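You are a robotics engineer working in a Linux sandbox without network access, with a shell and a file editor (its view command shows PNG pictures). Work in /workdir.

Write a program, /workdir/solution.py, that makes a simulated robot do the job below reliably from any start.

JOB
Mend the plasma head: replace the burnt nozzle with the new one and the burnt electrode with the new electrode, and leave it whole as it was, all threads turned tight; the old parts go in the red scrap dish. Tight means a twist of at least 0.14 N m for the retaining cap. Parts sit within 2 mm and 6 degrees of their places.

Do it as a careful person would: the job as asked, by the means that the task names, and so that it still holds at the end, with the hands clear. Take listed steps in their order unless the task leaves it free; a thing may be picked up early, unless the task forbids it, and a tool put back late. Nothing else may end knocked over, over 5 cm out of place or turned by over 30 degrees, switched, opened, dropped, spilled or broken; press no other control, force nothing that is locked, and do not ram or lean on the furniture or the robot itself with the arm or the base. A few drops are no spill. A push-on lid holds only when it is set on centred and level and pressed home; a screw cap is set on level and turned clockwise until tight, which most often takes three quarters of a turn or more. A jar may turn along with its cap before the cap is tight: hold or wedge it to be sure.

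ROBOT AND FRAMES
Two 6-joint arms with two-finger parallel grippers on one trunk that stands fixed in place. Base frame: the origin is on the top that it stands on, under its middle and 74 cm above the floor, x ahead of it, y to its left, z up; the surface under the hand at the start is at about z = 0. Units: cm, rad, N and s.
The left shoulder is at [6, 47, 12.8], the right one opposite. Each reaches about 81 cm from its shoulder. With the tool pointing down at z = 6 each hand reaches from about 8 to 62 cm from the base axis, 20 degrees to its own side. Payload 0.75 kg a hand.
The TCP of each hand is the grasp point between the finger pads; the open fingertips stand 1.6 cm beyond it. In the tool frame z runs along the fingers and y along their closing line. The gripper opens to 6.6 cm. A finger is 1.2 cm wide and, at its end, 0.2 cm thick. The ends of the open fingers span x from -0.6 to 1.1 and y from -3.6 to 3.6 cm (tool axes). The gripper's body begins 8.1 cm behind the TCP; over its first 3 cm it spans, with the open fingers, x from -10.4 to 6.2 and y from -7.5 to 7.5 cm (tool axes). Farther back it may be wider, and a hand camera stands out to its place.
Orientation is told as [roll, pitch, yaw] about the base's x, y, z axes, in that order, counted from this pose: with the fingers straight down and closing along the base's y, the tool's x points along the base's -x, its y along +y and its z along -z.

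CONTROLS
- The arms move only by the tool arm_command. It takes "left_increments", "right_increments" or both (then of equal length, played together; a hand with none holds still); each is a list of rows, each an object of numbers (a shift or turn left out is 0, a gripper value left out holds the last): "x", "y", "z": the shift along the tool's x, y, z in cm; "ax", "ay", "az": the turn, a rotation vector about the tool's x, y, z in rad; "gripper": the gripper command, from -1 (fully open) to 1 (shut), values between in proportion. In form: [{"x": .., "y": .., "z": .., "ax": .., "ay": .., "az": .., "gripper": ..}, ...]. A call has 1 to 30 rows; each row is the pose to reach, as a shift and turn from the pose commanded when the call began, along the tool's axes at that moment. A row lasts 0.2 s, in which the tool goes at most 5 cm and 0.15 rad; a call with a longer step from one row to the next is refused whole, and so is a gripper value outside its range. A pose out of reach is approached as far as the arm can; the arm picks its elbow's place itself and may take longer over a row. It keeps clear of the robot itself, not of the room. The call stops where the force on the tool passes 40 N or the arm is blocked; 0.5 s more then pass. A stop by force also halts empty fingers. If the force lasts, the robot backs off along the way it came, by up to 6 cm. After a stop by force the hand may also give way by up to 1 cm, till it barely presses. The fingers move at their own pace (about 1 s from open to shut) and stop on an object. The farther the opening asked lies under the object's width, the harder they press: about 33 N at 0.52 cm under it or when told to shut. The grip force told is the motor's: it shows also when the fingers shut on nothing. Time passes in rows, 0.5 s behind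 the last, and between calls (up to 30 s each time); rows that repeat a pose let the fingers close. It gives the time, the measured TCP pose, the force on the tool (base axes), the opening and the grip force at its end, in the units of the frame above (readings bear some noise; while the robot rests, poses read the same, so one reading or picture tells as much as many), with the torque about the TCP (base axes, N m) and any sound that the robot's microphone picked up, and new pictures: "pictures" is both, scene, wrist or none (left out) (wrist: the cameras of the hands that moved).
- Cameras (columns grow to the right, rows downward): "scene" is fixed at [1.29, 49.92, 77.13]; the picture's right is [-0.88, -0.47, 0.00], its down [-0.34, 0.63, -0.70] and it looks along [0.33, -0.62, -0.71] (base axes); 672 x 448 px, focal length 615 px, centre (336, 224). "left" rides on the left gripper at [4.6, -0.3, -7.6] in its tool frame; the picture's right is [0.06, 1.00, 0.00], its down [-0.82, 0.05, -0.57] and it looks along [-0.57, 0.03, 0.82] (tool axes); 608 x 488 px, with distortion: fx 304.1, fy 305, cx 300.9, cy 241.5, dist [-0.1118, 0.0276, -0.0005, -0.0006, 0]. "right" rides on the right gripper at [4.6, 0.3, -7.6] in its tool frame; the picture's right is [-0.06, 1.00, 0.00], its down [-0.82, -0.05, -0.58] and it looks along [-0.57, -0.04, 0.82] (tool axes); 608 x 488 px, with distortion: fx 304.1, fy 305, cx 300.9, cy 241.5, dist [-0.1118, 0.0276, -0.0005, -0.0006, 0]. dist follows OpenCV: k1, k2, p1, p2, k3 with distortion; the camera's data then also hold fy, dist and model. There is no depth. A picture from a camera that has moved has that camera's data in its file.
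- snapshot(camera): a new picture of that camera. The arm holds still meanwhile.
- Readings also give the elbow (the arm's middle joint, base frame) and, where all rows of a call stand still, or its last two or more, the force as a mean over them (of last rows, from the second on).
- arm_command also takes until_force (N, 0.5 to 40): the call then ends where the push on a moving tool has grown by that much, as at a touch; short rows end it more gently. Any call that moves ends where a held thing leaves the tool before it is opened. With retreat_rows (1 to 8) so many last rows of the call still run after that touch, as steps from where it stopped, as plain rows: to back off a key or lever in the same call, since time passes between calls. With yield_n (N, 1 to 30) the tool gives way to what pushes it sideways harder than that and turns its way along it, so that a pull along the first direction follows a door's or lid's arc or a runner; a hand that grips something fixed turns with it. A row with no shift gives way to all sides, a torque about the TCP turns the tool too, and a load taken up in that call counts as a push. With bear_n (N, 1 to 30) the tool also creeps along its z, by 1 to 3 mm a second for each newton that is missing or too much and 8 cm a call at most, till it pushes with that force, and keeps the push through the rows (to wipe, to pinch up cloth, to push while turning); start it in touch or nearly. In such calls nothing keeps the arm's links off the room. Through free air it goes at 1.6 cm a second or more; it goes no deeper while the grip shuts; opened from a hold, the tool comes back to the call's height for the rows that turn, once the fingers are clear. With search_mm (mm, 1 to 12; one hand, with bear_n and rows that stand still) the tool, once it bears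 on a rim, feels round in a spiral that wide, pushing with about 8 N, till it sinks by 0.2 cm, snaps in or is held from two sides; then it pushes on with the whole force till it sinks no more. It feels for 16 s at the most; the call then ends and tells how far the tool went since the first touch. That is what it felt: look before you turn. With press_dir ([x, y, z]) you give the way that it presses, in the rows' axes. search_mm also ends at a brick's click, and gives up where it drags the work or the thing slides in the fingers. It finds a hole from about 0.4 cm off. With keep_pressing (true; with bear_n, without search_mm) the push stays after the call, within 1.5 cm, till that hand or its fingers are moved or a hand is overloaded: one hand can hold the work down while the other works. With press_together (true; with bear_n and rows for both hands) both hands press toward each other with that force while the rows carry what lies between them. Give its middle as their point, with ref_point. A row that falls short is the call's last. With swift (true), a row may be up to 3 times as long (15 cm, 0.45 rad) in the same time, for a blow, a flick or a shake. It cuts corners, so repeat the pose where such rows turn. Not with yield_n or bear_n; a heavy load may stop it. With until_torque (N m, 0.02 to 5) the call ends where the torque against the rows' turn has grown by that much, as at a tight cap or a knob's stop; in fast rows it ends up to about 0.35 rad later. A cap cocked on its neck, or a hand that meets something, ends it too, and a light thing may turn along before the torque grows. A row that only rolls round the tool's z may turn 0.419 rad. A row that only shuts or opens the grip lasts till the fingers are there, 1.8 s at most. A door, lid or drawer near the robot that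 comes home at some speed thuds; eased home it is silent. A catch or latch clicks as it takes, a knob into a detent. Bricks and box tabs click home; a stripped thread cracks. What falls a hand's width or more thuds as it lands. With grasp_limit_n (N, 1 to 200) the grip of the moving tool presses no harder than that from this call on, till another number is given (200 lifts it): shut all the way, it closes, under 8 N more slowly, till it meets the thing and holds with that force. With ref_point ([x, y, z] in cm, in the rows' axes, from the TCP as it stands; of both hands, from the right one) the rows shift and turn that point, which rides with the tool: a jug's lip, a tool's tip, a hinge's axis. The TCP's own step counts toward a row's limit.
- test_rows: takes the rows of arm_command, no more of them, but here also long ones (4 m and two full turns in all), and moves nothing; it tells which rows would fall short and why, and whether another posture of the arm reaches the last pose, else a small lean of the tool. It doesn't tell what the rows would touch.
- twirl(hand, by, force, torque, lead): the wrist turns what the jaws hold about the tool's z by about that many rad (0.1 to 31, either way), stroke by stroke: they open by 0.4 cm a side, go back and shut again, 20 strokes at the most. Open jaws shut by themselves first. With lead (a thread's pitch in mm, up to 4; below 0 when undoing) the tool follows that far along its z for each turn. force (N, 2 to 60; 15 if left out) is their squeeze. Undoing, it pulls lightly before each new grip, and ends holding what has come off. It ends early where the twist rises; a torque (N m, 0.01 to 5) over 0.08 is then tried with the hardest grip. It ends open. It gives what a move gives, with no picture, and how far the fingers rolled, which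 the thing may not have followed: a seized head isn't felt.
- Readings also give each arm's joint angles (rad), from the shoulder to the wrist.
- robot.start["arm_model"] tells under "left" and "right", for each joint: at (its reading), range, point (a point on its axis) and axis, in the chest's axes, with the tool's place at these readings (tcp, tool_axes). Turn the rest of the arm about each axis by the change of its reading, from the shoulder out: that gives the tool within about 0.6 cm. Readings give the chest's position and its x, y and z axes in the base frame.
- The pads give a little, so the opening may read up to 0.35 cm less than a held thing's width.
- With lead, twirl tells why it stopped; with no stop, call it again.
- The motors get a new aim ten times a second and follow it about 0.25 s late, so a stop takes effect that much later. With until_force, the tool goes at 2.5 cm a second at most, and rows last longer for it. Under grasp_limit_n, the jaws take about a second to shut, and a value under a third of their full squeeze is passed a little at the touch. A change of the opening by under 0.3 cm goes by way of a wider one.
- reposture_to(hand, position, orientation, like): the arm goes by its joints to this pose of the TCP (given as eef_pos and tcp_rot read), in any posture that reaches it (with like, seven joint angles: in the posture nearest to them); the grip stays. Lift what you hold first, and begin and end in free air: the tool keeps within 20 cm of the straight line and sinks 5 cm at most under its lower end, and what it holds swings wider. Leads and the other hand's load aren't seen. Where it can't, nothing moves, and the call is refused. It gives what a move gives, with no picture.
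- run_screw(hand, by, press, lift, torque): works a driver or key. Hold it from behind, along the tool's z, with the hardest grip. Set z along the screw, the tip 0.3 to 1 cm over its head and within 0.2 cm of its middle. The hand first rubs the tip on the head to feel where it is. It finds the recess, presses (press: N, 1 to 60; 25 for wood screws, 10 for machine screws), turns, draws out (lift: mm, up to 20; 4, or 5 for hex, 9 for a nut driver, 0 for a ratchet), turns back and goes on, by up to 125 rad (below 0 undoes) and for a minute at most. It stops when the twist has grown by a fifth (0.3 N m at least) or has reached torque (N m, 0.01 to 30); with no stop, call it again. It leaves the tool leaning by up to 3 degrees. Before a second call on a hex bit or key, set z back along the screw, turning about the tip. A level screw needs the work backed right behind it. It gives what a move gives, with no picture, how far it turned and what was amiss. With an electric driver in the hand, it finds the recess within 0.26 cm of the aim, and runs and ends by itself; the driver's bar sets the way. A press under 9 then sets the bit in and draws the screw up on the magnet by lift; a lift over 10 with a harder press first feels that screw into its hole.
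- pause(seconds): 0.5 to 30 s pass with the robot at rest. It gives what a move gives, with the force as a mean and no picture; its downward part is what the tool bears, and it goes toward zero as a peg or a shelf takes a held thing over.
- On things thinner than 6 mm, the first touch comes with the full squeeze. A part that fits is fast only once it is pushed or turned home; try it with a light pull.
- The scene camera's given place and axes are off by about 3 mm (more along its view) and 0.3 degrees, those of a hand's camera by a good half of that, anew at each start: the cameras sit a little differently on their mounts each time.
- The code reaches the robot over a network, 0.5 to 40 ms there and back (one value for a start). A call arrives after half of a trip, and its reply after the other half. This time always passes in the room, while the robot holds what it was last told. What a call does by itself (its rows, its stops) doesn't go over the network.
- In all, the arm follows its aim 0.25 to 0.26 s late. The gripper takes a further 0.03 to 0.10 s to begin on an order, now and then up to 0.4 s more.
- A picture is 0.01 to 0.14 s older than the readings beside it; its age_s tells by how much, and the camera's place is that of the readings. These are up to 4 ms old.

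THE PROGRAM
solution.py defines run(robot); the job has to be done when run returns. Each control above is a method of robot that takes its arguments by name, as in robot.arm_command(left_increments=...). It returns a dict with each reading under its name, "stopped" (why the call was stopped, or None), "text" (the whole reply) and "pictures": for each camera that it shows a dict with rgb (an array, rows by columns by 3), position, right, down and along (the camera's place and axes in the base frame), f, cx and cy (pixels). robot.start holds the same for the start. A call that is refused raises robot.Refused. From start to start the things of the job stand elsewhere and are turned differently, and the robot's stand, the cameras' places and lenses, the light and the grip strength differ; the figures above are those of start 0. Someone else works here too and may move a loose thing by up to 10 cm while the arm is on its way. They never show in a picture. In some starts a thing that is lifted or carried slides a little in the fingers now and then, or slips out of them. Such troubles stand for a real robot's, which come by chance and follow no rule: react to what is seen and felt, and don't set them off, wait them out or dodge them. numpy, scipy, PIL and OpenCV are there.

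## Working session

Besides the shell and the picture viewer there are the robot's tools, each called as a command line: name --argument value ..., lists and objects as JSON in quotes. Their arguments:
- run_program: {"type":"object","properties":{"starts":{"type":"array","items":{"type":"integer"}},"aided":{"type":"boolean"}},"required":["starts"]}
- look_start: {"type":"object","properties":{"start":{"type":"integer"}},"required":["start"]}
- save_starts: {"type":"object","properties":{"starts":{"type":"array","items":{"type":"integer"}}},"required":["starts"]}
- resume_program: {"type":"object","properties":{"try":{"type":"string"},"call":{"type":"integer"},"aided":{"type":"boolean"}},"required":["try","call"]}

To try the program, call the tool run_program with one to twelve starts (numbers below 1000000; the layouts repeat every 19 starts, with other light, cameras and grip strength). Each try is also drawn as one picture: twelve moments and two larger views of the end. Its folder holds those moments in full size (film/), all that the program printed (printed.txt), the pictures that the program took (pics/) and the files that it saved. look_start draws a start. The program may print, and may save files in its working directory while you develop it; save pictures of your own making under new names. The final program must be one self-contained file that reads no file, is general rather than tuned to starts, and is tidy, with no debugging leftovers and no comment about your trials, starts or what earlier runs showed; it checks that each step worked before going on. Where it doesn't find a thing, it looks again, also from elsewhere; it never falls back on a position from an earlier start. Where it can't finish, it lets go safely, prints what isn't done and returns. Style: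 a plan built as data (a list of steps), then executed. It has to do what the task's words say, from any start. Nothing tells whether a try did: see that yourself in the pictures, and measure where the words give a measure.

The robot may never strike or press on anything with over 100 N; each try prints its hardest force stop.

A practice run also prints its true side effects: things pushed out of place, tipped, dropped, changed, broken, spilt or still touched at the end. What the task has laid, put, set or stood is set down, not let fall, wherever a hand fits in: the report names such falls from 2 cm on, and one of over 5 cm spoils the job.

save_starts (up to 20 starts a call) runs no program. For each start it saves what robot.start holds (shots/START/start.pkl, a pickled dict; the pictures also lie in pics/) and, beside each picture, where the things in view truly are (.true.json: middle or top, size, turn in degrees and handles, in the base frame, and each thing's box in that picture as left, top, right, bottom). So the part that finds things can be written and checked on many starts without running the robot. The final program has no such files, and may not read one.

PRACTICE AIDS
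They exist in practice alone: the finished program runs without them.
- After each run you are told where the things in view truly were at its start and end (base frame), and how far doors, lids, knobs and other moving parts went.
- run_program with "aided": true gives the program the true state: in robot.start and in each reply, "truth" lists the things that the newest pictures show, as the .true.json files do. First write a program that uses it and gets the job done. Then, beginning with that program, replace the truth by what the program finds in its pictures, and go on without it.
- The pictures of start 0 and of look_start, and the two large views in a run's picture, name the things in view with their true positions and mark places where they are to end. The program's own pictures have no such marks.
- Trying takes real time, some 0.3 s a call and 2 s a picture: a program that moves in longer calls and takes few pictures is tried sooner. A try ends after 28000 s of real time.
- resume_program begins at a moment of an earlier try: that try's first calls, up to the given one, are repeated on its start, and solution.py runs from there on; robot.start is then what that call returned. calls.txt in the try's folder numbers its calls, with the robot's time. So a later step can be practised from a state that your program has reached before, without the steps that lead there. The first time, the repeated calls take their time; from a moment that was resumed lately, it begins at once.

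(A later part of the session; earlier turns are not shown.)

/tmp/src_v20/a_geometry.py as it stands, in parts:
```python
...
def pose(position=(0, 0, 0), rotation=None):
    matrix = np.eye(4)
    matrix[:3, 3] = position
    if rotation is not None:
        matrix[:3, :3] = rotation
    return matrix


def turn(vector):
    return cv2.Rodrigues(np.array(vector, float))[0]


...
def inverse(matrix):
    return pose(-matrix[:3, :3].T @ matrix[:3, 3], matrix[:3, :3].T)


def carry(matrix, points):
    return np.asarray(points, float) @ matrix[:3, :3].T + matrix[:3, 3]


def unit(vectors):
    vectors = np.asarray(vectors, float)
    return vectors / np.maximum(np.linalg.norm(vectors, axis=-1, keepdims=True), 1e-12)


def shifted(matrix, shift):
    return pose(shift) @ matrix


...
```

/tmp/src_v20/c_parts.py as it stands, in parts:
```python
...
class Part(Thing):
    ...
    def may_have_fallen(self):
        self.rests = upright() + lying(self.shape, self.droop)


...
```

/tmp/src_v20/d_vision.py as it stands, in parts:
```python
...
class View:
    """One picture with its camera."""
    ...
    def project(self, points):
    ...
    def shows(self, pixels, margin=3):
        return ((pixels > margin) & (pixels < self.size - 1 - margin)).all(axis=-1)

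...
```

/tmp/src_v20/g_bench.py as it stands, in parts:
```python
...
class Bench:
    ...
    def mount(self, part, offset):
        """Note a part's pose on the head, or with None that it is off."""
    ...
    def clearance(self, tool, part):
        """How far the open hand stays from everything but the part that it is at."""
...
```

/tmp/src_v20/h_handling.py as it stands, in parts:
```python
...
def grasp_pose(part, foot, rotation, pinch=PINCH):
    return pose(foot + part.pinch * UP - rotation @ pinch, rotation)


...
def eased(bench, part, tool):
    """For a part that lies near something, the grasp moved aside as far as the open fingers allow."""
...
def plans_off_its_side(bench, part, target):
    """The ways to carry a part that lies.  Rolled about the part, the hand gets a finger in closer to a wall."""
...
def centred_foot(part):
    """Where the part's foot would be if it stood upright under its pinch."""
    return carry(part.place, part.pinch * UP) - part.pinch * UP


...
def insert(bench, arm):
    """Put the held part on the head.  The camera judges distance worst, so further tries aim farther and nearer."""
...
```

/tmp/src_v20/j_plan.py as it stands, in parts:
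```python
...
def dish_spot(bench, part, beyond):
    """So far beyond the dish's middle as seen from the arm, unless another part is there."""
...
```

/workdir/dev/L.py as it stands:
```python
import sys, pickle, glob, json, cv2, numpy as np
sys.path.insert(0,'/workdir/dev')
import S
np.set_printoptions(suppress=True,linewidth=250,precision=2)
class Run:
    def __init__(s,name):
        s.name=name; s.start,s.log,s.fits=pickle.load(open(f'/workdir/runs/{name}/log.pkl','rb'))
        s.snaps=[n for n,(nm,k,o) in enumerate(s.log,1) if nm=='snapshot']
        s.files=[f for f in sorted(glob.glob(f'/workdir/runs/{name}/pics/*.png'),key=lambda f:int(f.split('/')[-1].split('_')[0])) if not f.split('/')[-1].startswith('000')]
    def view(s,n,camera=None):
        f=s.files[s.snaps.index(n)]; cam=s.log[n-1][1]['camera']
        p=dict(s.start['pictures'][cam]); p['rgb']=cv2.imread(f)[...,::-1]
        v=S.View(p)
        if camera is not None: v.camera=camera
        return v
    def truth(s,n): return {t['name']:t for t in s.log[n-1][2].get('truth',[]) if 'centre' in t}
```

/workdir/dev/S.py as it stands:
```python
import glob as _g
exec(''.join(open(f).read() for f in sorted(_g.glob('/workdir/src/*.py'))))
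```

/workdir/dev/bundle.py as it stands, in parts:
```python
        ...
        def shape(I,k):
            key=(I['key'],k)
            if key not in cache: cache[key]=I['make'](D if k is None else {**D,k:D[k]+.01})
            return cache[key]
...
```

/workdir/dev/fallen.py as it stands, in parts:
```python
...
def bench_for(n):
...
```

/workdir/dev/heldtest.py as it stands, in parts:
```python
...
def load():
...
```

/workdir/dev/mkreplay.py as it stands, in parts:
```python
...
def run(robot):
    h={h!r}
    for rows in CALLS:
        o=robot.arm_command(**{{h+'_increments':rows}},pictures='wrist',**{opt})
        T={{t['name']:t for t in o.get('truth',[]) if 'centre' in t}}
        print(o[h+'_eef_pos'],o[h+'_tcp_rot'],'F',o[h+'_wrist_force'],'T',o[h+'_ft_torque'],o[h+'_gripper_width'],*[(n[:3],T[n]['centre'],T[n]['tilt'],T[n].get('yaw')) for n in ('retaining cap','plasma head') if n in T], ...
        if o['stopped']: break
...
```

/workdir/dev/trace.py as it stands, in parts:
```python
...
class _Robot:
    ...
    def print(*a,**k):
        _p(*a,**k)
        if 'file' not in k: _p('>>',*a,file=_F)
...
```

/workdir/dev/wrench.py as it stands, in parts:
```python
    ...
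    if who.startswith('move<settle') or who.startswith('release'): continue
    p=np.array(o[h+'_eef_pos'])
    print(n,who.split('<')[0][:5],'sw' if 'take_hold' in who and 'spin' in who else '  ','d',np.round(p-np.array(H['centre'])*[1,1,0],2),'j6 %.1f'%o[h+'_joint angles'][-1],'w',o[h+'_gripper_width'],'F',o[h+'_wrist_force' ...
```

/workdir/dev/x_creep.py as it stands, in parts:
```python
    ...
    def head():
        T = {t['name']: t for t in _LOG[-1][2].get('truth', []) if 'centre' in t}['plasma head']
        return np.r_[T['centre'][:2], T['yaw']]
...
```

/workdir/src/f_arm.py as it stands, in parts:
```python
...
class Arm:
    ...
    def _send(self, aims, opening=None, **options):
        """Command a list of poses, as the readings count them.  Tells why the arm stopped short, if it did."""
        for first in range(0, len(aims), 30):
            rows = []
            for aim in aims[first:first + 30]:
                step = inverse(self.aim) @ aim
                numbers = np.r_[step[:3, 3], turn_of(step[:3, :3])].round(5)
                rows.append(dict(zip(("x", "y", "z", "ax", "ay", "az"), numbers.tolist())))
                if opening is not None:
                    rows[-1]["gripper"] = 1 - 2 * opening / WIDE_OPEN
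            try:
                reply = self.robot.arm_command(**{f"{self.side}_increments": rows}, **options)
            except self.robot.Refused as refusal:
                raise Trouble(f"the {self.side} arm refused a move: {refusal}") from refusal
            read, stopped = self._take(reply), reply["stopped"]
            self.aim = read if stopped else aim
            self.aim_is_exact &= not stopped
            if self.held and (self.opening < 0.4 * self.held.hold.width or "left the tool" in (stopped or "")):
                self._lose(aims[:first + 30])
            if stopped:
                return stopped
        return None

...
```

run_program --starts '[2001,2002,2003,2004,2005,2006,2007,2008,2009,2010,2011,2012]' --aided false

```text
start 2001: the program ran to its end; ended at 347 s after 242 calls; force stops 0; side effects: none; picture: runs/036_start2001/film.png
truly, at the start (base frame, cm): plasma head middle [40.6, 11.0, 5.6], turned -79.0 degrees; new electrode middle [20.1, -8.0, 2.3], turned -51.0 degrees; new nozzle middle [31.0, -29.9, 2.0], turned -94.0 degrees; retaining cap middle [40.6, 11.0, 12.3], turned -79.0 degrees; burnt nozzle middle [40.6, 11.0, 13.9], turned -79.0 degrees; red scrap dish top [24.3, 13.4, 0.4], turned -4.0 degrees; green spares tray middle [34.4, -13.0, 1.2], turned -81.0 degrees; red scrap dish middle [24.3, 13.4, 1.4], turned -4.0 degrees; die spring middle [12.0, 13.0, 1.1], turned -85.0 degrees; die spring middle [10.0, -21.0, 1.1], turned -99.0 degrees; head leaflet middle [59.6, 4.7, 13.3], turned -88.0 degrees; insulating bush middle [22.0, 49.0, 1.3], turned -94.0 degrees
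truly, at the end (base frame, cm): plasma head middle [40.6, 11.0, 5.6], turned -79.0 degrees; new nozzle middle [40.6, 10.9, 13.9], turned -12.0 degrees; retaining cap middle [40.6, 11.0, 12.3], turned -37.0 degrees; burnt nozzle middle [25.8, 10.8, 2.4], turned -95.0 degrees; burnt electrode middle [23.8, 14.7, 2.7], turned -95.0 degrees; red scrap dish top [24.3, 13.4, 0.4], turned -4.0 degrees; insulating bush middle [22.0, 49.0, 1.3], turned -94.0 degrees; die spring middle [10.0, -21.0, 1.1], turned -99.0 degrees; green spares tray middle [34.4, -13.0, 1.2], turned -81.0 degrees; red scrap dish middle [24.3, 13.4, 1.4], turned -4.0 degrees
The head is mended.

start 2002: the program ran to its end; ended at 370 s after 262 calls; force stops 0; side effects: none; picture: runs/036_start2002/film.png
truly, at the start (base frame, cm): plasma head middle [35.4, 7.9, 5.6], turned -146.0 degrees; new electrode middle [37.8, -17.2, 2.8], turned 6.0 degrees; new nozzle middle [28.1, -18.5, 2.5], turned -138.0 degrees; retaining cap middle [35.4, 7.9, 12.3], turned -146.0 degrees; burnt nozzle middle [35.4, 7.9, 13.9], turned -146.0 degrees; red scrap dish top [24.0, 27.0, 0.4], turned -95.0 degrees; green spares tray middle [34.9, -14.4, 1.2], turned -122.0 degrees; red scrap dish middle [24.0, 27.0, 1.4], turned -95.0 degrees; die spring middle [12.0, 13.0, 1.1], turned -85.0 degrees; head leaflet middle [59.6, 14.5, 13.3], turned -89.0 degrees; die spring middle [10.0, -21.0, 1.1], turned -99.0 degrees; insulating bush middle [22.0, 49.0, 1.3], turned -94.0 degrees
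truly, at the end (base frame, cm): plasma head middle [35.4, 7.9, 5.6], turned -145.0 degrees; new nozzle middle [35.4, 8.0, 14.0], turned -129.0 degrees; retaining cap middle [35.4, 7.9, 12.3], turned -87.0 degrees; burnt nozzle middle [25.9, 25.0, 2.4], turned -139.0 degrees; burnt electrode middle [23.0, 28.2, 2.7], turned -139.0 degrees; red scrap dish top [24.0, 27.0, 0.4], turned -95.0 degrees; insulating bush middle [22.0, 49.0, 1.3], turned -94.0 degrees; red scrap dish middle [24.0, 27.0, 1.4], turned -95.0 degrees; green spares tray middle [34.9, -14.4, 1.2], turned -122.0 degrees; die spring middle [10.0, -21.0, 1.1], turned -99.0 degrees; head leaflet middle [59.6, 14.5, 13.3], turned -89.0 degrees
The head is mended.

start 2003: the program ran to its end; ended at 251 s after 155 calls; force stops 7, the hardest at 62 N; side effects: ts old nozzle was dropped, not set down; picture: runs/036_start2003/film.png
truly, at the start (base frame, cm): plasma head middle [37.9, -2.5, 5.6], turned -96.0 degrees; new electrode middle [26.6, -17.8, 2.8], turned 123.0 degrees; new nozzle middle [25.7, -31.2, 2.5], turned -88.0 degrees; retaining cap middle [37.9, -2.5, 12.3], turned -96.0 degrees; burnt nozzle middle [37.9, -2.5, 13.9], turned -96.0 degrees; red scrap dish top [28.7, 21.2, 0.4], turned -99.0 degrees; red scrap dish middle [28.7, 21.2, 1.4], turned -99.0 degrees; green spares tray middle [24.2, -26.4, 1.2], turned -61.0 degrees; head leaflet middle [60.1, -5.4, 13.3], turned -85.0 degrees; die spring middle [12.0, 3.0, 1.1], turned -85.0 degrees; die spring middle [10.0, -31.0, 1.1], turned -99.0 degrees; insulating bush middle [22.0, 39.0, 1.3], turned -94.0 degrees
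truly, at the end (base frame, cm): plasma head middle [37.8, -2.7, 5.6], turned -94.0 degrees; swirl ring middle [37.8, -2.8, 11.7], turned -96.0 degrees; new electrode middle [26.6, -17.8, 2.8], turned 123.0 degrees; new nozzle middle [25.7, -31.2, 2.5], turned -88.0 degrees; retaining cap middle [38.0, -17.2, 2.2], turned -51.0 degrees; burnt nozzle middle [45.3, -5.1, 1.3], turned 21.0 degrees; burnt electrode middle [37.9, -3.0, 12.4], turned -75.0 degrees; red scrap dish top [28.7, 21.2, 0.4], turned -99.0 degrees; insulating bush middle [22.0, 39.0, 1.3], turned -94.0 degrees; green spares tray middle [24.2, -26.4, 1.2], turned -61.0 degrees; red scrap dish middle [28.7, 21.2, 1.4], turned -99.0 degrees; die spring middle [10.0, -31.0, 1.1], turned -99.0 degrees
Trying to put the burnt nozzle in the dish: the burnt nozzle has slipped out of the fingers.
Trying to put the burnt nozzle in the dish: the burnt nozzle cannot be got at.
Trying to put the burnt nozzle in the dish: the left arm was stopped: stopped in row 5 (left hand): the force on the tool passed its limit at 40 N (the readings are from after the stop); the commanded pose is now the measured one.
Trying to put the burnt nozzle in the dish: the left arm was stopped: stopped in row 7 (left hand): the force on the tool passed its limit at 40 N (the readings are from after the stop); the commanded pose is now the measured one.
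Trying to put the burnt nozzle in the dish: the left arm was stopped: stopped in row 5 (left hand): the force on the tool passed its limit at 44 N (the readings are from after the stop); the commanded pose is now the measured one.
Trying to put the burnt nozzle in the dish: the left arm was stopped: stopped in row 5 (left hand): the force on the tool passed its limit at 40 N (the readings are from after the stop); the commanded pose is now the measured one.
Trying to put the burnt nozzle in the dish: the left arm was stopped: stopped in row 4 (left hand): the force on the tool passed its limit at 40 N (the readings are from after the stop); the commanded pose is now the measured one.
Trying to put the burnt nozzle in the dish: the left arm was stopped: stopped in row 1 (left hand): the force on the tool passed its limit at 40 N (the readings are from after the stop); the commanded pose is now the measured one.
Trying to put the burnt nozzle in the dish: the left arm was stopped: stopped in row 7 (left hand): the force on the tool passed its limit at 62 N (the readings are from after the stop); the commanded pose is now the measured one.
Not done: put the burnt nozzle in the dish; put the burnt electrode in the dish; put the new electrode in; put the new nozzle on; put the cap on; screw the cap tight; take the hands away.

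start 2004: the program ran to its end; ended at 363 s after 269 calls; force stops 0; side effects: none; picture: runs/036_start2004/film.png
truly, at the start (base frame, cm): plasma head middle [24.2, -1.7, 5.6], turned -73.0 degrees; new electrode middle [27.0, -28.4, 2.8], turned -28.0 degrees; new nozzle middle [37.6, -23.3, 2.5], turned -71.0 degrees; retaining cap middle [24.2, -1.7, 12.3], turned -73.0 degrees; burnt nozzle middle [24.2, -1.7, 13.9], turned -73.0 degrees; red scrap dish top [33.8, 21.3, 0.4], turned -116.0 degrees; green spares tray middle [34.1, -27.8, 1.2], turned -115.0 degrees; red scrap dish middle [33.8, 21.3, 1.4], turned -116.0 degrees; head leaflet middle [59.0, -2.6, 13.3], turned -93.0 degrees; die spring middle [12.0, 3.0, 1.1], turned -85.0 degrees; insulating bush middle [22.0, 39.0, 1.3], turned -94.0 degrees
truly, at the end (base frame, cm): plasma head middle [24.2, -1.7, 5.6], turned -73.0 degrees; new nozzle middle [24.2, -1.8, 13.9], turned -39.0 degrees; retaining cap middle [24.2, -1.7, 12.3], turned -14.0 degrees; burnt nozzle middle [35.8, 19.3, 2.4], turned -47.0 degrees; burnt electrode middle [32.7, 22.3, 2.7], turned -48.0 degrees; red scrap dish top [33.8, 21.3, 0.4], turned -116.0 degrees; insulating bush middle [22.0, 39.0, 1.3], turned -94.0 degrees; green spares tray middle [34.1, -27.8, 1.2], turned -115.0 degrees; red scrap dish middle [33.8, 21.3, 1.4], turned -116.0 degrees
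The head is mended.

start 2005: the program ran to its end; ended at 349 s after 247 calls; force stops 0; side effects: none; picture: runs/036_start2005/film.png
truly, at the start (base frame, cm): plasma head middle [31.9, -0.8, 5.6], turned -90.0 degrees; new electrode middle [35.6, -22.8, 2.8], turned 7.0 degrees; new nozzle middle [32.5, -17.1, 2.5], turned 121.0 degrees; retaining cap middle [31.9, -0.8, 12.3], turned -90.0 degrees; burnt nozzle middle [31.9, -0.8, 13.9], turned -90.0 degrees; red scrap dish top [25.4, 21.2, 0.4], turned -74.0 degrees; red scrap dish middle [25.4, 21.2, 1.4], turned -74.0 degrees; green spares tray middle [31.8, -23.8, 1.2], turned -80.0 degrees; die spring middle [12.0, 3.0, 1.1], turned -85.0 degrees; head leaflet middle [57.4, -10.4, 13.3], turned -76.0 degrees; die spring middle [10.0, -31.0, 1.1], turned -99.0 degrees; insulating bush middle [22.0, 39.0, 1.3], turned -94.0 degrees
truly, at the end (base frame, cm): plasma head middle [32.0, -0.9, 5.6], turned -92.0 degrees; swirl ring middle [32.0, -0.9, 11.4], turned -91.0 degrees; new nozzle middle [32.0, -0.9, 14.0], turned 133.0 degrees; retaining cap middle [32.0, -0.9, 12.3], turned -90.0 degrees; burnt nozzle middle [27.3, 18.8, 2.4], turned -80.0 degrees; burnt electrode middle [24.6, 22.1, 2.7], turned -81.0 degrees; red scrap dish top [25.4, 21.2, 0.4], turned -74.0 degrees; insulating bush middle [22.0, 39.0, 1.3], turned -94.0 degrees; green spares tray middle [31.8, -23.8, 1.2], turned -80.0 degrees; red scrap dish middle [25.4, 21.2, 1.4], turned -74.0 degrees; die spring middle [10.0, -31.0, 1.1], turned -99.0 degrees
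The head is mended.

start 2006: the program ran to its end; ended at 395 s after 289 calls; force stops 0; side effects: none; picture: runs/036_start2006/film.png
truly, at the start (base frame, cm): plasma head middle [33.8, -1.0, 5.6], turned -115.0 degrees; new electrode middle [39.1, -29.4, 2.8], turned -7.0 degrees; new nozzle middle [20.3, -21.0, 2.0], turned 12.0 degrees; retaining cap middle [33.8, -1.0, 12.3], turned -115.0 degrees; burnt nozzle middle [33.8, -1.0, 13.9], turned -115.0 degrees; red scrap dish top [25.9, 21.1, 0.4], turned -91.0 degrees; green spares tray middle [33.3, -27.0, 1.2], turned -80.0 degrees; red scrap dish middle [25.9, 21.1, 1.4], turned -91.0 degrees; head leaflet middle [58.5, -3.7, 13.3], turned -94.0 degrees; die spring middle [12.0, 3.0, 1.1], turned -85.0 degrees; die spring middle [10.0, -31.0, 1.1], turned -99.0 degrees; insulating bush middle [22.0, 39.0, 1.3], turned -94.0 degrees
truly, at the end (base frame, cm): plasma head middle [33.8, -1.0, 5.6], turned -115.0 degrees; swirl ring middle [33.8, -1.0, 11.4], turned -117.0 degrees; new nozzle middle [33.8, -1.0, 13.9], turned 8.0 degrees; retaining cap middle [33.8, -1.0, 12.3], turned -154.0 degrees; burnt nozzle middle [27.6, 19.0, 2.4], turned -105.0 degrees; burnt electrode middle [25.2, 22.1, 2.7], turned -109.0 degrees; red scrap dish top [25.9, 21.1, 0.4], turned -91.0 degrees; insulating bush middle [22.0, 39.0, 1.3], turned -94.0 degrees; green spares tray middle [33.3, -27.0, 1.2], turned -80.0 degrees; die spring middle [10.0, -31.0, 1.1], turned -99.0 degrees; red scrap dish middle [25.9, 21.1, 1.4], turned -91.0 degrees
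The head is mended.

start 2007: the program ran to its end; ended at 354 s after 257 calls; force stops 0; side effects: none; picture: runs/036_start2007/film.png
truly, at the start (base frame, cm): plasma head middle [38.1, -0.9, 5.6], turned -58.0 degrees; new electrode middle [32.2, -24.0, 2.8], turned -173.0 degrees; new nozzle middle [24.7, 0.5, 2.0], turned 24.0 degrees; retaining cap middle [38.1, -0.9, 12.3], turned -58.0 degrees; burnt nozzle middle [38.1, -0.9, 13.9], turned -58.0 degrees; red scrap dish top [25.9, 18.6, 0.4], turned -110.0 degrees; red scrap dish middle [25.9, 18.6, 1.4], turned -110.0 degrees; green spares tray middle [35.2, -25.0, 1.2], turned -94.0 degrees; head leaflet middle [58.3, -4.8, 13.3], turned -90.0 degrees; die spring middle [12.0, 3.0, 1.1], turned -85.0 degrees; insulating bush middle [22.0, 39.0, 1.3], turned -94.0 degrees; die spring middle [10.0, -31.0, 1.1], turned -99.0 degrees
truly, at the end (base frame, cm): plasma head middle [38.0, -0.9, 5.6], turned -57.0 degrees; swirl ring middle [38.0, -0.9, 11.4], turned -60.0 degrees; new nozzle middle [38.0, -0.9, 13.9], turned 33.0 degrees; retaining cap middle [38.0, -0.9, 12.3], turned -13.0 degrees; burnt nozzle middle [27.5, 16.1, 2.4], turned -56.0 degrees; burnt electrode middle [25.3, 19.6, 2.7], turned -58.0 degrees; red scrap dish top [25.9, 18.6, 0.4], turned -110.0 degrees; insulating bush middle [22.0, 39.0, 1.3], turned -94.0 degrees; green spares tray middle [35.2, -25.0, 1.2], turned -94.0 degrees; die spring middle [10.0, -31.0, 1.1], turned -99.0 degrees; red scrap dish middle [25.9, 18.6, 1.4], turned -110.0 degrees
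The head is mended.

start 2008: the program ran to its end; ended at 355 s after 255 calls; force stops 0; side effects: none; picture: runs/036_start2008/film.png
truly, at the start (base frame, cm): plasma head middle [39.0, 7.4, 5.6], turned -41.0 degrees; new electrode middle [34.5, -20.4, 2.8], turned -148.0 degrees; new nozzle middle [16.7, -8.2, 2.0], turned 0.0 degrees; retaining cap middle [39.0, 7.4, 12.3], turned -41.0 degrees; burnt nozzle middle [39.0, 7.4, 13.9], turned -41.0 degrees; red scrap dish top [26.8, 26.3, 0.4], turned -84.0 degrees; red scrap dish middle [26.8, 26.3, 1.4], turned -84.0 degrees; green spares tray middle [28.7, -17.8, 1.2], turned -86.0 degrees; die spring middle [12.0, 13.0, 1.1], turned -85.0 degrees; head leaflet middle [60.0, 10.2, 13.3], turned -91.0 degrees; die spring middle [10.0, -21.0, 1.1], turned -99.0 degrees; insulating bush middle [22.0, 49.0, 1.3], turned -94.0 degrees
truly, at the end (base frame, cm): plasma head middle [39.0, 7.4, 5.6], turned -41.0 degrees; new nozzle middle [39.0, 7.4, 13.9], turned 55.0 degrees; retaining cap middle [39.0, 7.4, 12.3], turned 13.0 degrees; burnt nozzle middle [29.1, 24.1, 2.4], turned -33.0 degrees; burnt electrode middle [25.9, 27.2, 2.7], turned -34.0 degrees; red scrap dish top [26.8, 26.3, 0.4], turned -84.0 degrees; insulating bush middle [22.0, 49.0, 1.3], turned -94.0 degrees; red scrap dish middle [26.8, 26.3, 1.4], turned -84.0 degrees; green spares tray middle [28.7, -17.8, 1.2], turned -86.0 degrees; die spring middle [10.0, -21.0, 1.1], turned -99.0 degrees
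The head is mended.

start 2009: the program ran to its end; ended at 380 s after 266 calls; force stops 0; side effects: none; picture: runs/036_start2009/film.png
truly, at the start (base frame, cm): plasma head middle [39.7, 8.3, 5.6], turned -98.0 degrees; new electrode middle [15.5, 4.1, 2.3], turned 18.0 degrees; new nozzle middle [31.9, -26.3, 2.0], turned -167.0 degrees; retaining cap middle [39.7, 8.3, 12.3], turned -98.0 degrees; burnt nozzle middle [39.7, 8.3, 13.9], turned -98.0 degrees; red scrap dish top [25.3, 26.5, 0.4], turned -81.0 degrees; green spares tray middle [34.3, -11.3, 1.2], turned -89.0 degrees; red scrap dish middle [25.3, 26.5, 1.4], turned -81.0 degrees; die spring middle [12.0, 13.0, 1.1], turned -85.0 degrees; head leaflet middle [60.3, 8.7, 13.3], turned -92.0 degrees; die spring middle [10.0, -21.0, 1.1], turned -99.0 degrees; insulating bush middle [22.0, 49.0, 1.3], turned -94.0 degrees
truly, at the end (base frame, cm): plasma head middle [39.7, 8.3, 5.6], turned -99.0 degrees; new nozzle middle [39.6, 8.3, 13.9], turned -104.0 degrees; retaining cap middle [39.7, 8.3, 12.3], turned -37.0 degrees; burnt nozzle middle [27.3, 24.4, 2.4], turned -96.0 degrees; burnt electrode middle [24.3, 27.6, 2.7], turned -97.0 degrees; red scrap dish top [25.3, 26.5, 0.4], turned -81.0 degrees; insulating bush middle [22.0, 49.0, 1.3], turned -94.0 degrees; red scrap dish middle [25.3, 26.5, 1.4], turned -81.0 degrees; die spring middle [10.0, -21.0, 1.1], turned -99.0 degrees; green spares tray middle [34.3, -11.3, 1.2], turned -89.0 degrees
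Trying to put the new nozzle on: the new nozzle is not where it was.
The head is mended.

start 2010: the program ran to its end; ended at 347 s after 238 calls; force stops 0; side effects: none; picture: runs/036_start2010/film.png
truly, at the start (base frame, cm): plasma head middle [20.7, 1.5, 5.6], turned -88.0 degrees; new electrode middle [28.0, -12.7, 2.3], turned 83.0 degrees; new nozzle middle [33.2, -12.9, 2.0], turned -102.0 degrees; retaining cap middle [20.7, 1.5, 12.3], turned -88.0 degrees; burnt nozzle middle [20.7, 1.5, 13.9], turned -88.0 degrees; red scrap dish top [28.4, 17.8, 0.4], turned -85.0 degrees; red scrap dish middle [28.4, 17.8, 1.4], turned -85.0 degrees; head leaflet middle [55.0, 7.7, 13.3], turned -101.0 degrees; green spares tray middle [37.6, -28.1, 1.2], turned -63.0 degrees; die spring middle [12.0, 3.0, 1.1], turned -85.0 degrees; insulating bush middle [22.0, 39.0, 1.3], turned -94.0 degrees
truly, at the end (base frame, cm): plasma head middle [20.7, 1.5, 5.6], turned -88.0 degrees; new nozzle middle [20.7, 1.5, 13.9], turned -81.0 degrees; retaining cap middle [20.7, 1.5, 12.3], turned -86.0 degrees; burnt nozzle middle [30.3, 15.5, 2.4], turned -65.0 degrees; burnt electrode middle [27.7, 18.8, 2.7], turned -67.0 degrees; red scrap dish top [28.4, 17.8, 0.4], turned -85.0 degrees; insulating bush middle [22.0, 39.0, 1.3], turned -94.0 degrees; green spares tray middle [37.6, -28.1, 1.2], turned -63.0 degrees; red scrap dish middle [28.4, 17.8, 1.4], turned -85.0 degrees
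The head is mended.

start 2011: the program ran to its end; ended at 355 s after 254 calls; force stops 0; side effects: none; picture: runs/036_start2011/film.png
truly, at the start (base frame, cm): plasma head middle [30.1, 9.7, 5.6], turned -96.0 degrees; new electrode middle [30.7, -21.3, 2.8], turned 51.0 degrees; new nozzle middle [13.3, 8.2, 2.0], turned 20.0 degrees; retaining cap middle [30.1, 9.7, 12.3], turned -96.0 degrees; burnt nozzle middle [30.1, 9.7, 13.9], turned -96.0 degrees; red scrap dish top [35.6, 30.9, 0.4], turned -75.0 degrees; red scrap dish middle [35.6, 30.9, 1.4], turned -75.0 degrees; insulating bush middle [22.0, 49.0, 1.3], turned -94.0 degrees; head leaflet middle [56.4, 6.2, 13.3], turned -87.0 degrees; die spring middle [12.0, 13.0, 1.1], turned -85.0 degrees; green spares tray middle [27.6, -18.0, 1.2], turned -77.0 degrees
truly, at the end (base frame, cm): plasma head middle [30.2, 9.8, 5.6], turned -96.0 degrees; new nozzle middle [30.2, 9.8, 13.9], turned -56.0 degrees; retaining cap middle [30.2, 9.8, 12.3], turned -38.0 degrees; burnt nozzle middle [38.1, 29.4, 2.4], turned -73.0 degrees; burnt electrode middle [34.3, 31.5, 2.7], turned -68.0 degrees; red scrap dish top [35.6, 30.9, 0.4], turned -75.0 degrees; insulating bush middle [22.0, 49.0, 1.3], turned -94.0 degrees; red scrap dish middle [35.6, 30.9, 1.4], turned -75.0 degrees; green spares tray middle [27.6, -18.0, 1.2], turned -77.0 degrees
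The head is mended.

start 2012: the program ran to its end; ended at 350 s after 251 calls; force stops 0; side effects: none; picture: runs/036_start2012/film.png
truly, at the start (base frame, cm): plasma head middle [35.6, -1.2, 5.6], turned -48.0 degrees; new electrode middle [14.5, -10.9, 2.3], turned -1.0 degrees; new nozzle middle [27.9, -26.8, 2.5], turned -118.0 degrees; retaining cap middle [35.6, -1.2, 12.3], turned -48.0 degrees; burnt nozzle middle [35.6, -1.2, 13.9], turned -48.0 degrees; red scrap dish top [31.1, 20.5, 0.4], turned -98.0 degrees; green spares tray middle [34.5, -25.3, 1.2], turned -124.0 degrees; red scrap dish middle [31.1, 20.5, 1.4], turned -98.0 degrees; die spring middle [12.0, 3.0, 1.1], turned -85.0 degrees; head leaflet middle [61.5, -4.4, 13.3], turned -88.0 degrees; die spring middle [10.0, -31.0, 1.1], turned -99.0 degrees
truly, at the end (base frame, cm): plasma head middle [35.6, -1.2, 5.6], turned -48.0 degrees; new nozzle middle [35.6, -1.2, 13.9], turned -102.0 degrees; retaining cap middle [35.6, -1.2, 12.3], turned 31.0 degrees; burnt nozzle middle [33.1, 18.5, 2.4], turned -34.0 degrees; burnt electrode middle [30.2, 21.8, 2.7], turned -35.0 degrees; red scrap dish top [31.1, 20.5, 0.4], turned -98.0 degrees; green spares tray middle [34.5, -25.3, 1.2], turned -124.0 degrees; red scrap dish middle [31.1, 20.5, 1.4], turned -98.0 degrees; die spring middle [10.0, -31.0, 1.1], turned -99.0 degrees
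The head is mended.
```

```bash
cd /workdir; cat runs/036_start2003/calls.txt | sed -n 78,155p | tr '\n' ';' | sed 's/arm_command/ac/g; s/ s / /g'; ls runs/036_start2003/pics | grep png | tail -22 | tr '\n' ' '; ls runs/036_start2003/film
```

```text
78 118.6 snapshot;79 119.9 ac;80 120.6 ac;81 120.6 snapshot;82 121.5 ac;83 123.1 ac;84 124.6 ac;85 127.0 ac;86 129.8 ac;87 130.9 ac;88 132.3 ac;89 133.0 reposture_to;90 135.6 ac;91 135.6 snapshot;92 139.8 ac;93 139.9 snapshot;94 151.0 ac;95 151.0 snapshot;96 155.9 ac;97 162.6 ac;98 166.3 ac;99 166.3 snapshot;100 169.7 ac;101 171.4 ac;102 172.5 ac;103 173.8 ac;104 174.8 reposture_to;105 175.9 ac;106 176.0 snapshot;107 179.3 ac;108 180.8 ac;109 182.4 ac;110 183.9 ac;111 183.9 snapshot;112 186.3 ac;113 187.5 ac;114 188.8 ac;115 189.7 reposture_to;116 191.3 ac;117 191.3 snapshot;118 194.7 ac;119 196.4 ac;120 197.5 ac;121 198.9 ac;122 199.8 reposture_to;123 201.2 ac;124 201.2 snapshot;125 204.7 ac;126 206.6 ac;127 207.7 ac;128 209.1 ac;129 210.0 reposture_to;130 211.3 ac;131 211.4 snapshot;132 215.0 ac;133 216.1 ac;134 217.4 ac;135 218.4 reposture_to;136 219.7 ac;137 219.7 snapshot;138 223.1 ac;139 223.8 ac;140 224.9 ac;141 226.2 ac;142 227.2 reposture_to;143 228.5 ac;144 228.5 snapshot;145 231.8 ac;146 233.4 ac;147 235.0 ac;148 236.5 ac;149 236.5 snapshot;150 238.6 ac;151 239.8 ac;152 241.1 ac;153 241.9 reposture_to;154 248.4 ac;155 251.2 ac;058_right.png 061_scene.png 064_right.png 066_right.png 068_right.png 088_right.png 092_left.png 094_left.png 096_left.png 099_left.png 111_left.png 114_scene.png 117_right.png 122_left.png 130_left.png 136_left.png 143_left.png 150_left.png 158_left.png 165_left.png 173_left.png 178_left.png 00_0s.png
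01_15s.png
02_32s.png
03_50s.png
04_66s.png
05_82s.png
06_107s.png
07_130s.png
08_151s.png
09_181s.png
10_216s.png
11_251s.png
```

View /workdir/runs/036_start2003/film.png

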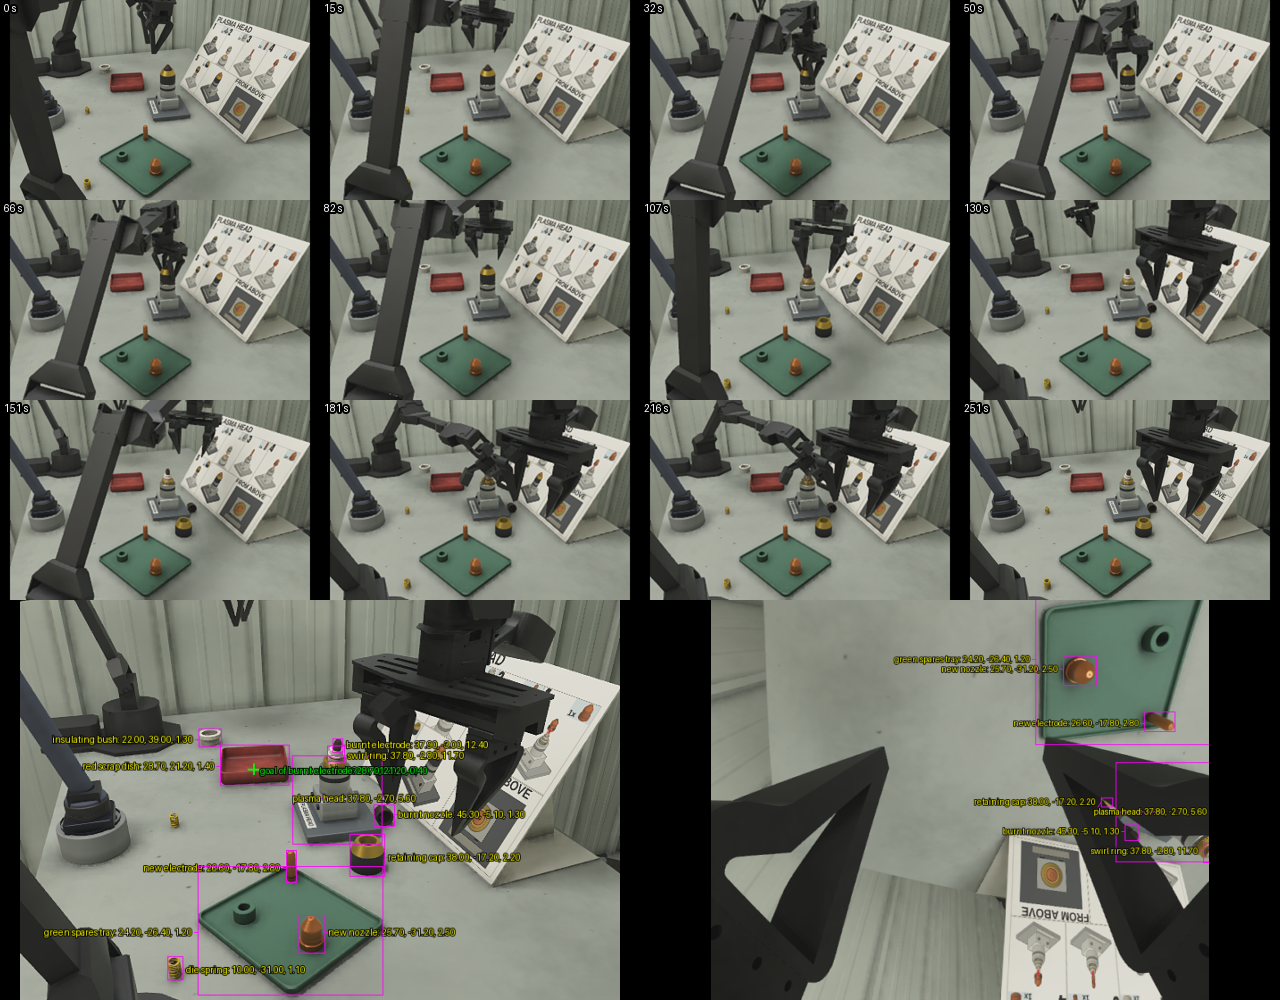

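```bash
cd /workdir && python3 - <<'E'
import cv2,numpy as np,json
a=cv2.imread('runs/036_start2003/film/09_181s.png'); b=cv2.imread('runs/036_start2003/pics/122_left.png'); print(a.shape)
a=cv2.resize(a,None,fx=640/a.shape[1]*2,fy=640/a.shape[1]*2)[100:588,400:1072]
cv2.imwrite('view/a.png',np.hstack([a,b]))
for f in ('122_left','130_left'): print({k:v for k,v in json.load(open(f'runs/036_start2003/pics/{f}.json')).items() if k in('position','along','right')})
E
cat > dev/t6.py <<'E'
import sys; sys.path.insert(0,'/workdir/dev')
from fallen import *
b=bench_for(8); print(b.head.position)
for p in (b.cap,b.burnt_nozzle): b.mount(p,None)
b.cap.place=S.pose((38,-17.2,0)); part=b.burnt_nozzle; part.may_have_fallen()
for yaw in np.radians([111,-69]):
  pl=S.pose(rotation=S.turn(yaw*S.UP))@part.rests[1]; part.place=S.shifted(pl,((45.3,-5.1,0)-S.carry(pl,2*S.UP))*[1,1,0])
  for f in (0,1):
    part.fumbles=f
    for p in sorted(S.plans_off_its_side(b,part,S.dish_spot(b,part,2.8)),key=lambda p:p.cost)[:3]:
        t=S.eased(b,part,S.grasp_pose(part,S.centred_foot(part),p.taking))
        print(yaw,f,p.arm.side,'%.2f'%p.cost,'z',t[:3,2],'x',t[:3,0],'clear %.2f'%b.clearance(t,part),'head top in tool',S.carry(S.inverse(t),b.head.position+14.6*S.UP))
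E
python3 dev/t6.py
```

```text
(400, 640, 3)
{'position': [44.0, -4.18, 18.33], 'right': [-0.2014, -0.9788, 0.0362], 'along': [0.0011, -0.0372, -0.9993]}
{'position': [43.89, -4.95, 18.03], 'right': [-0.1464, -0.9884, 0.0404], 'along': [0.0023, -0.0412, -0.9992]}
[37.9 -2.5  0. ]
```

View /workdir/view/a.png

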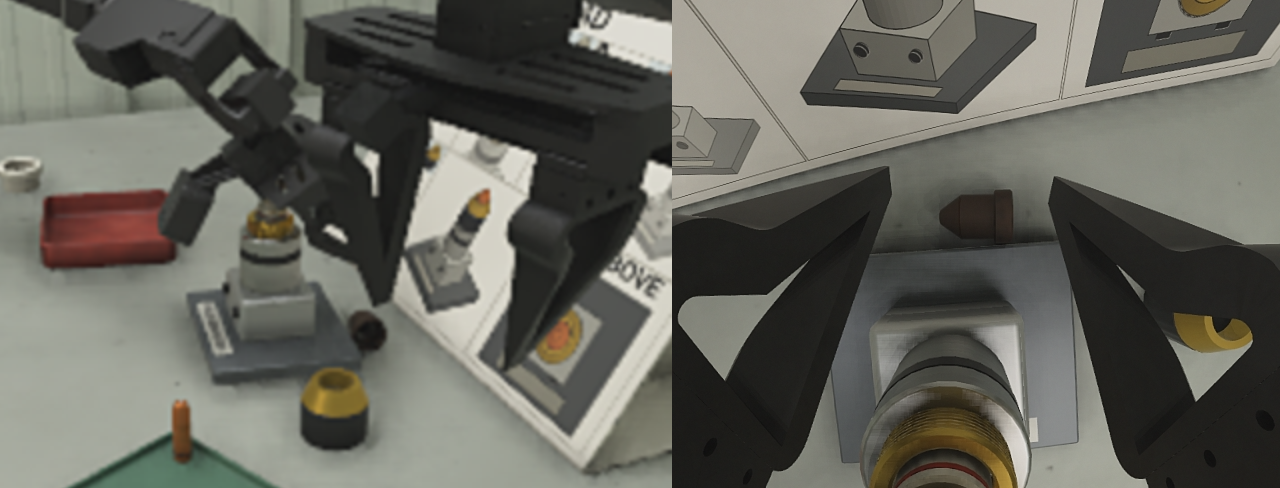

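```bash
cd /workdir && cat > dev/carve.py <<'E'
import sys; sys.path.insert(0,'/workdir/dev')
from L import *
from scipy.spatial.transform import Rotation
xs,ys,zs=np.arange(-13,10,.33),np.arange(-10,10.1,.33),np.arange(-24,3,.33)
G=np.stack(np.meshgrid(xs,ys,zs,indexing='ij'),-1).reshape(-1,3); seen=np.zeros(len(G)); free=np.zeros(len(G)); n=0; dirs=[]
for d in sorted(glob.glob('runs/0[123]*/log.pkl')):
    try: r=Run(d.split('/')[1])
    except Exception: continue
    if 'pictures' not in r.start or 'scene' not in r.start['pictures']: continue
    items=[(r.start,S.View(r.start['pictures']['scene']))]
    try:
        k=r.snaps[-1]
        if r.log[k-1][1]['camera']=='scene': items.append(([o for nm,_,o in r.log if nm!='snapshot'][-1],r.view(k)))
    except Exception: pass
    for o,v in items:
        for side in ('left','right'):
            if o[side+'_gripper_width']<6.3: continue
            T=S.pose(o[side+'_eef_pos'],Rotation.from_euler('xyz',o[side+'_tcp_rot']).as_matrix()@S.TOOL_DOWN)
            px=v.project(S.carry(T,G)); ok=v.shows(px); q=px[ok].round().astype(int)
            seen[ok]+=1; free[ok]+=v.hsv[q[:,1],q[:,0],2]>.48; n+=1
            if ok.mean()>.3: dirs.append(S.unit(S.carry(S.inverse(T),v.camera[:3,3])).round(1))
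    if n>330: break
V=(free/np.maximum(seen,1)).reshape(len(xs),len(ys),len(zs)); print(n,np.unique(dirs,axis=0)[::6])
occ=1-np.clip(V/.3,0,1); tiles=[]
def show(a,label,u,w):
    im=cv2.cvtColor(cv2.resize((255*(1-a.T)).astype(np.uint8),None,fx=4,fy=4,interpolation=cv2.INTER_NEAREST),cv2.COLOR_GRAY2BGR)
    for c in range(-20,11,5):
        cv2.line(im,(int((c-u[0])/.33*4),0),(int((c-u[0])/.33*4),400),(0,0,255) if c==0 else (255,160,0),1); cv2.line(im,(0,int((c-w[0])/.33*4)),(400,int((c-w[0])/.33*4)),(0,0,255) if c==0 else (255,160,0),1)
    t=np.full((332,284,3),200,np.uint8); t[:im.shape[0],:im.shape[1]]=im; cv2.putText(t,label,(3,14),0,.5,(0,140,0),2); tiles.append(t)
show(occ.max(1),'x-z',xs,zs); show(occ.max(0),'y-z',ys,zs)
for z in (-6,-7.5,-9,-10.5,-12.5,-16): show(occ[:,:,np.argmin(abs(zs-z))],'x-y at %g'%z,xs,ys)
cv2.imwrite('view/a.png',np.vstack([np.hstack(tiles[:4]),np.hstack(tiles[4:])]))
E
time python3 dev/carve.py
```

```text
334 [[-0.2 -1.  -0.1]
 [ 0.  -0.9 -0.5]
 [ 0.1 -1.  -0.2]
 [ 0.1 -0.4 -0.9]
 [ 0.2 -0.9 -0.5]
 [ 0.2  0.7 -0.7]
 [ 0.3 -0.2 -0.9]
 [ 0.3  0.7 -0.6]
 [ 0.4 -0.6 -0.6]
 [ 0.4  0.2 -0.9]
 [ 0.5 -0.8 -0.2]
 [ 0.5 -0.3 -0.8]
 [ 0.5  0.4 -0.8]
 [ 0.6 -0.7 -0.5]
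 [ 0.6 -0.5 -0.5]
 [ 0.6  0.  -0.8]
 [ 0.7 -0.7 -0.2]
 [ 0.7 -0.3 -0.6]
 [ 0.7  0.6 -0.5]
 [ 0.8  0.3 -0.5]]
real	0m18.527s
user	0m33.461s
sys	0m0.546s
```

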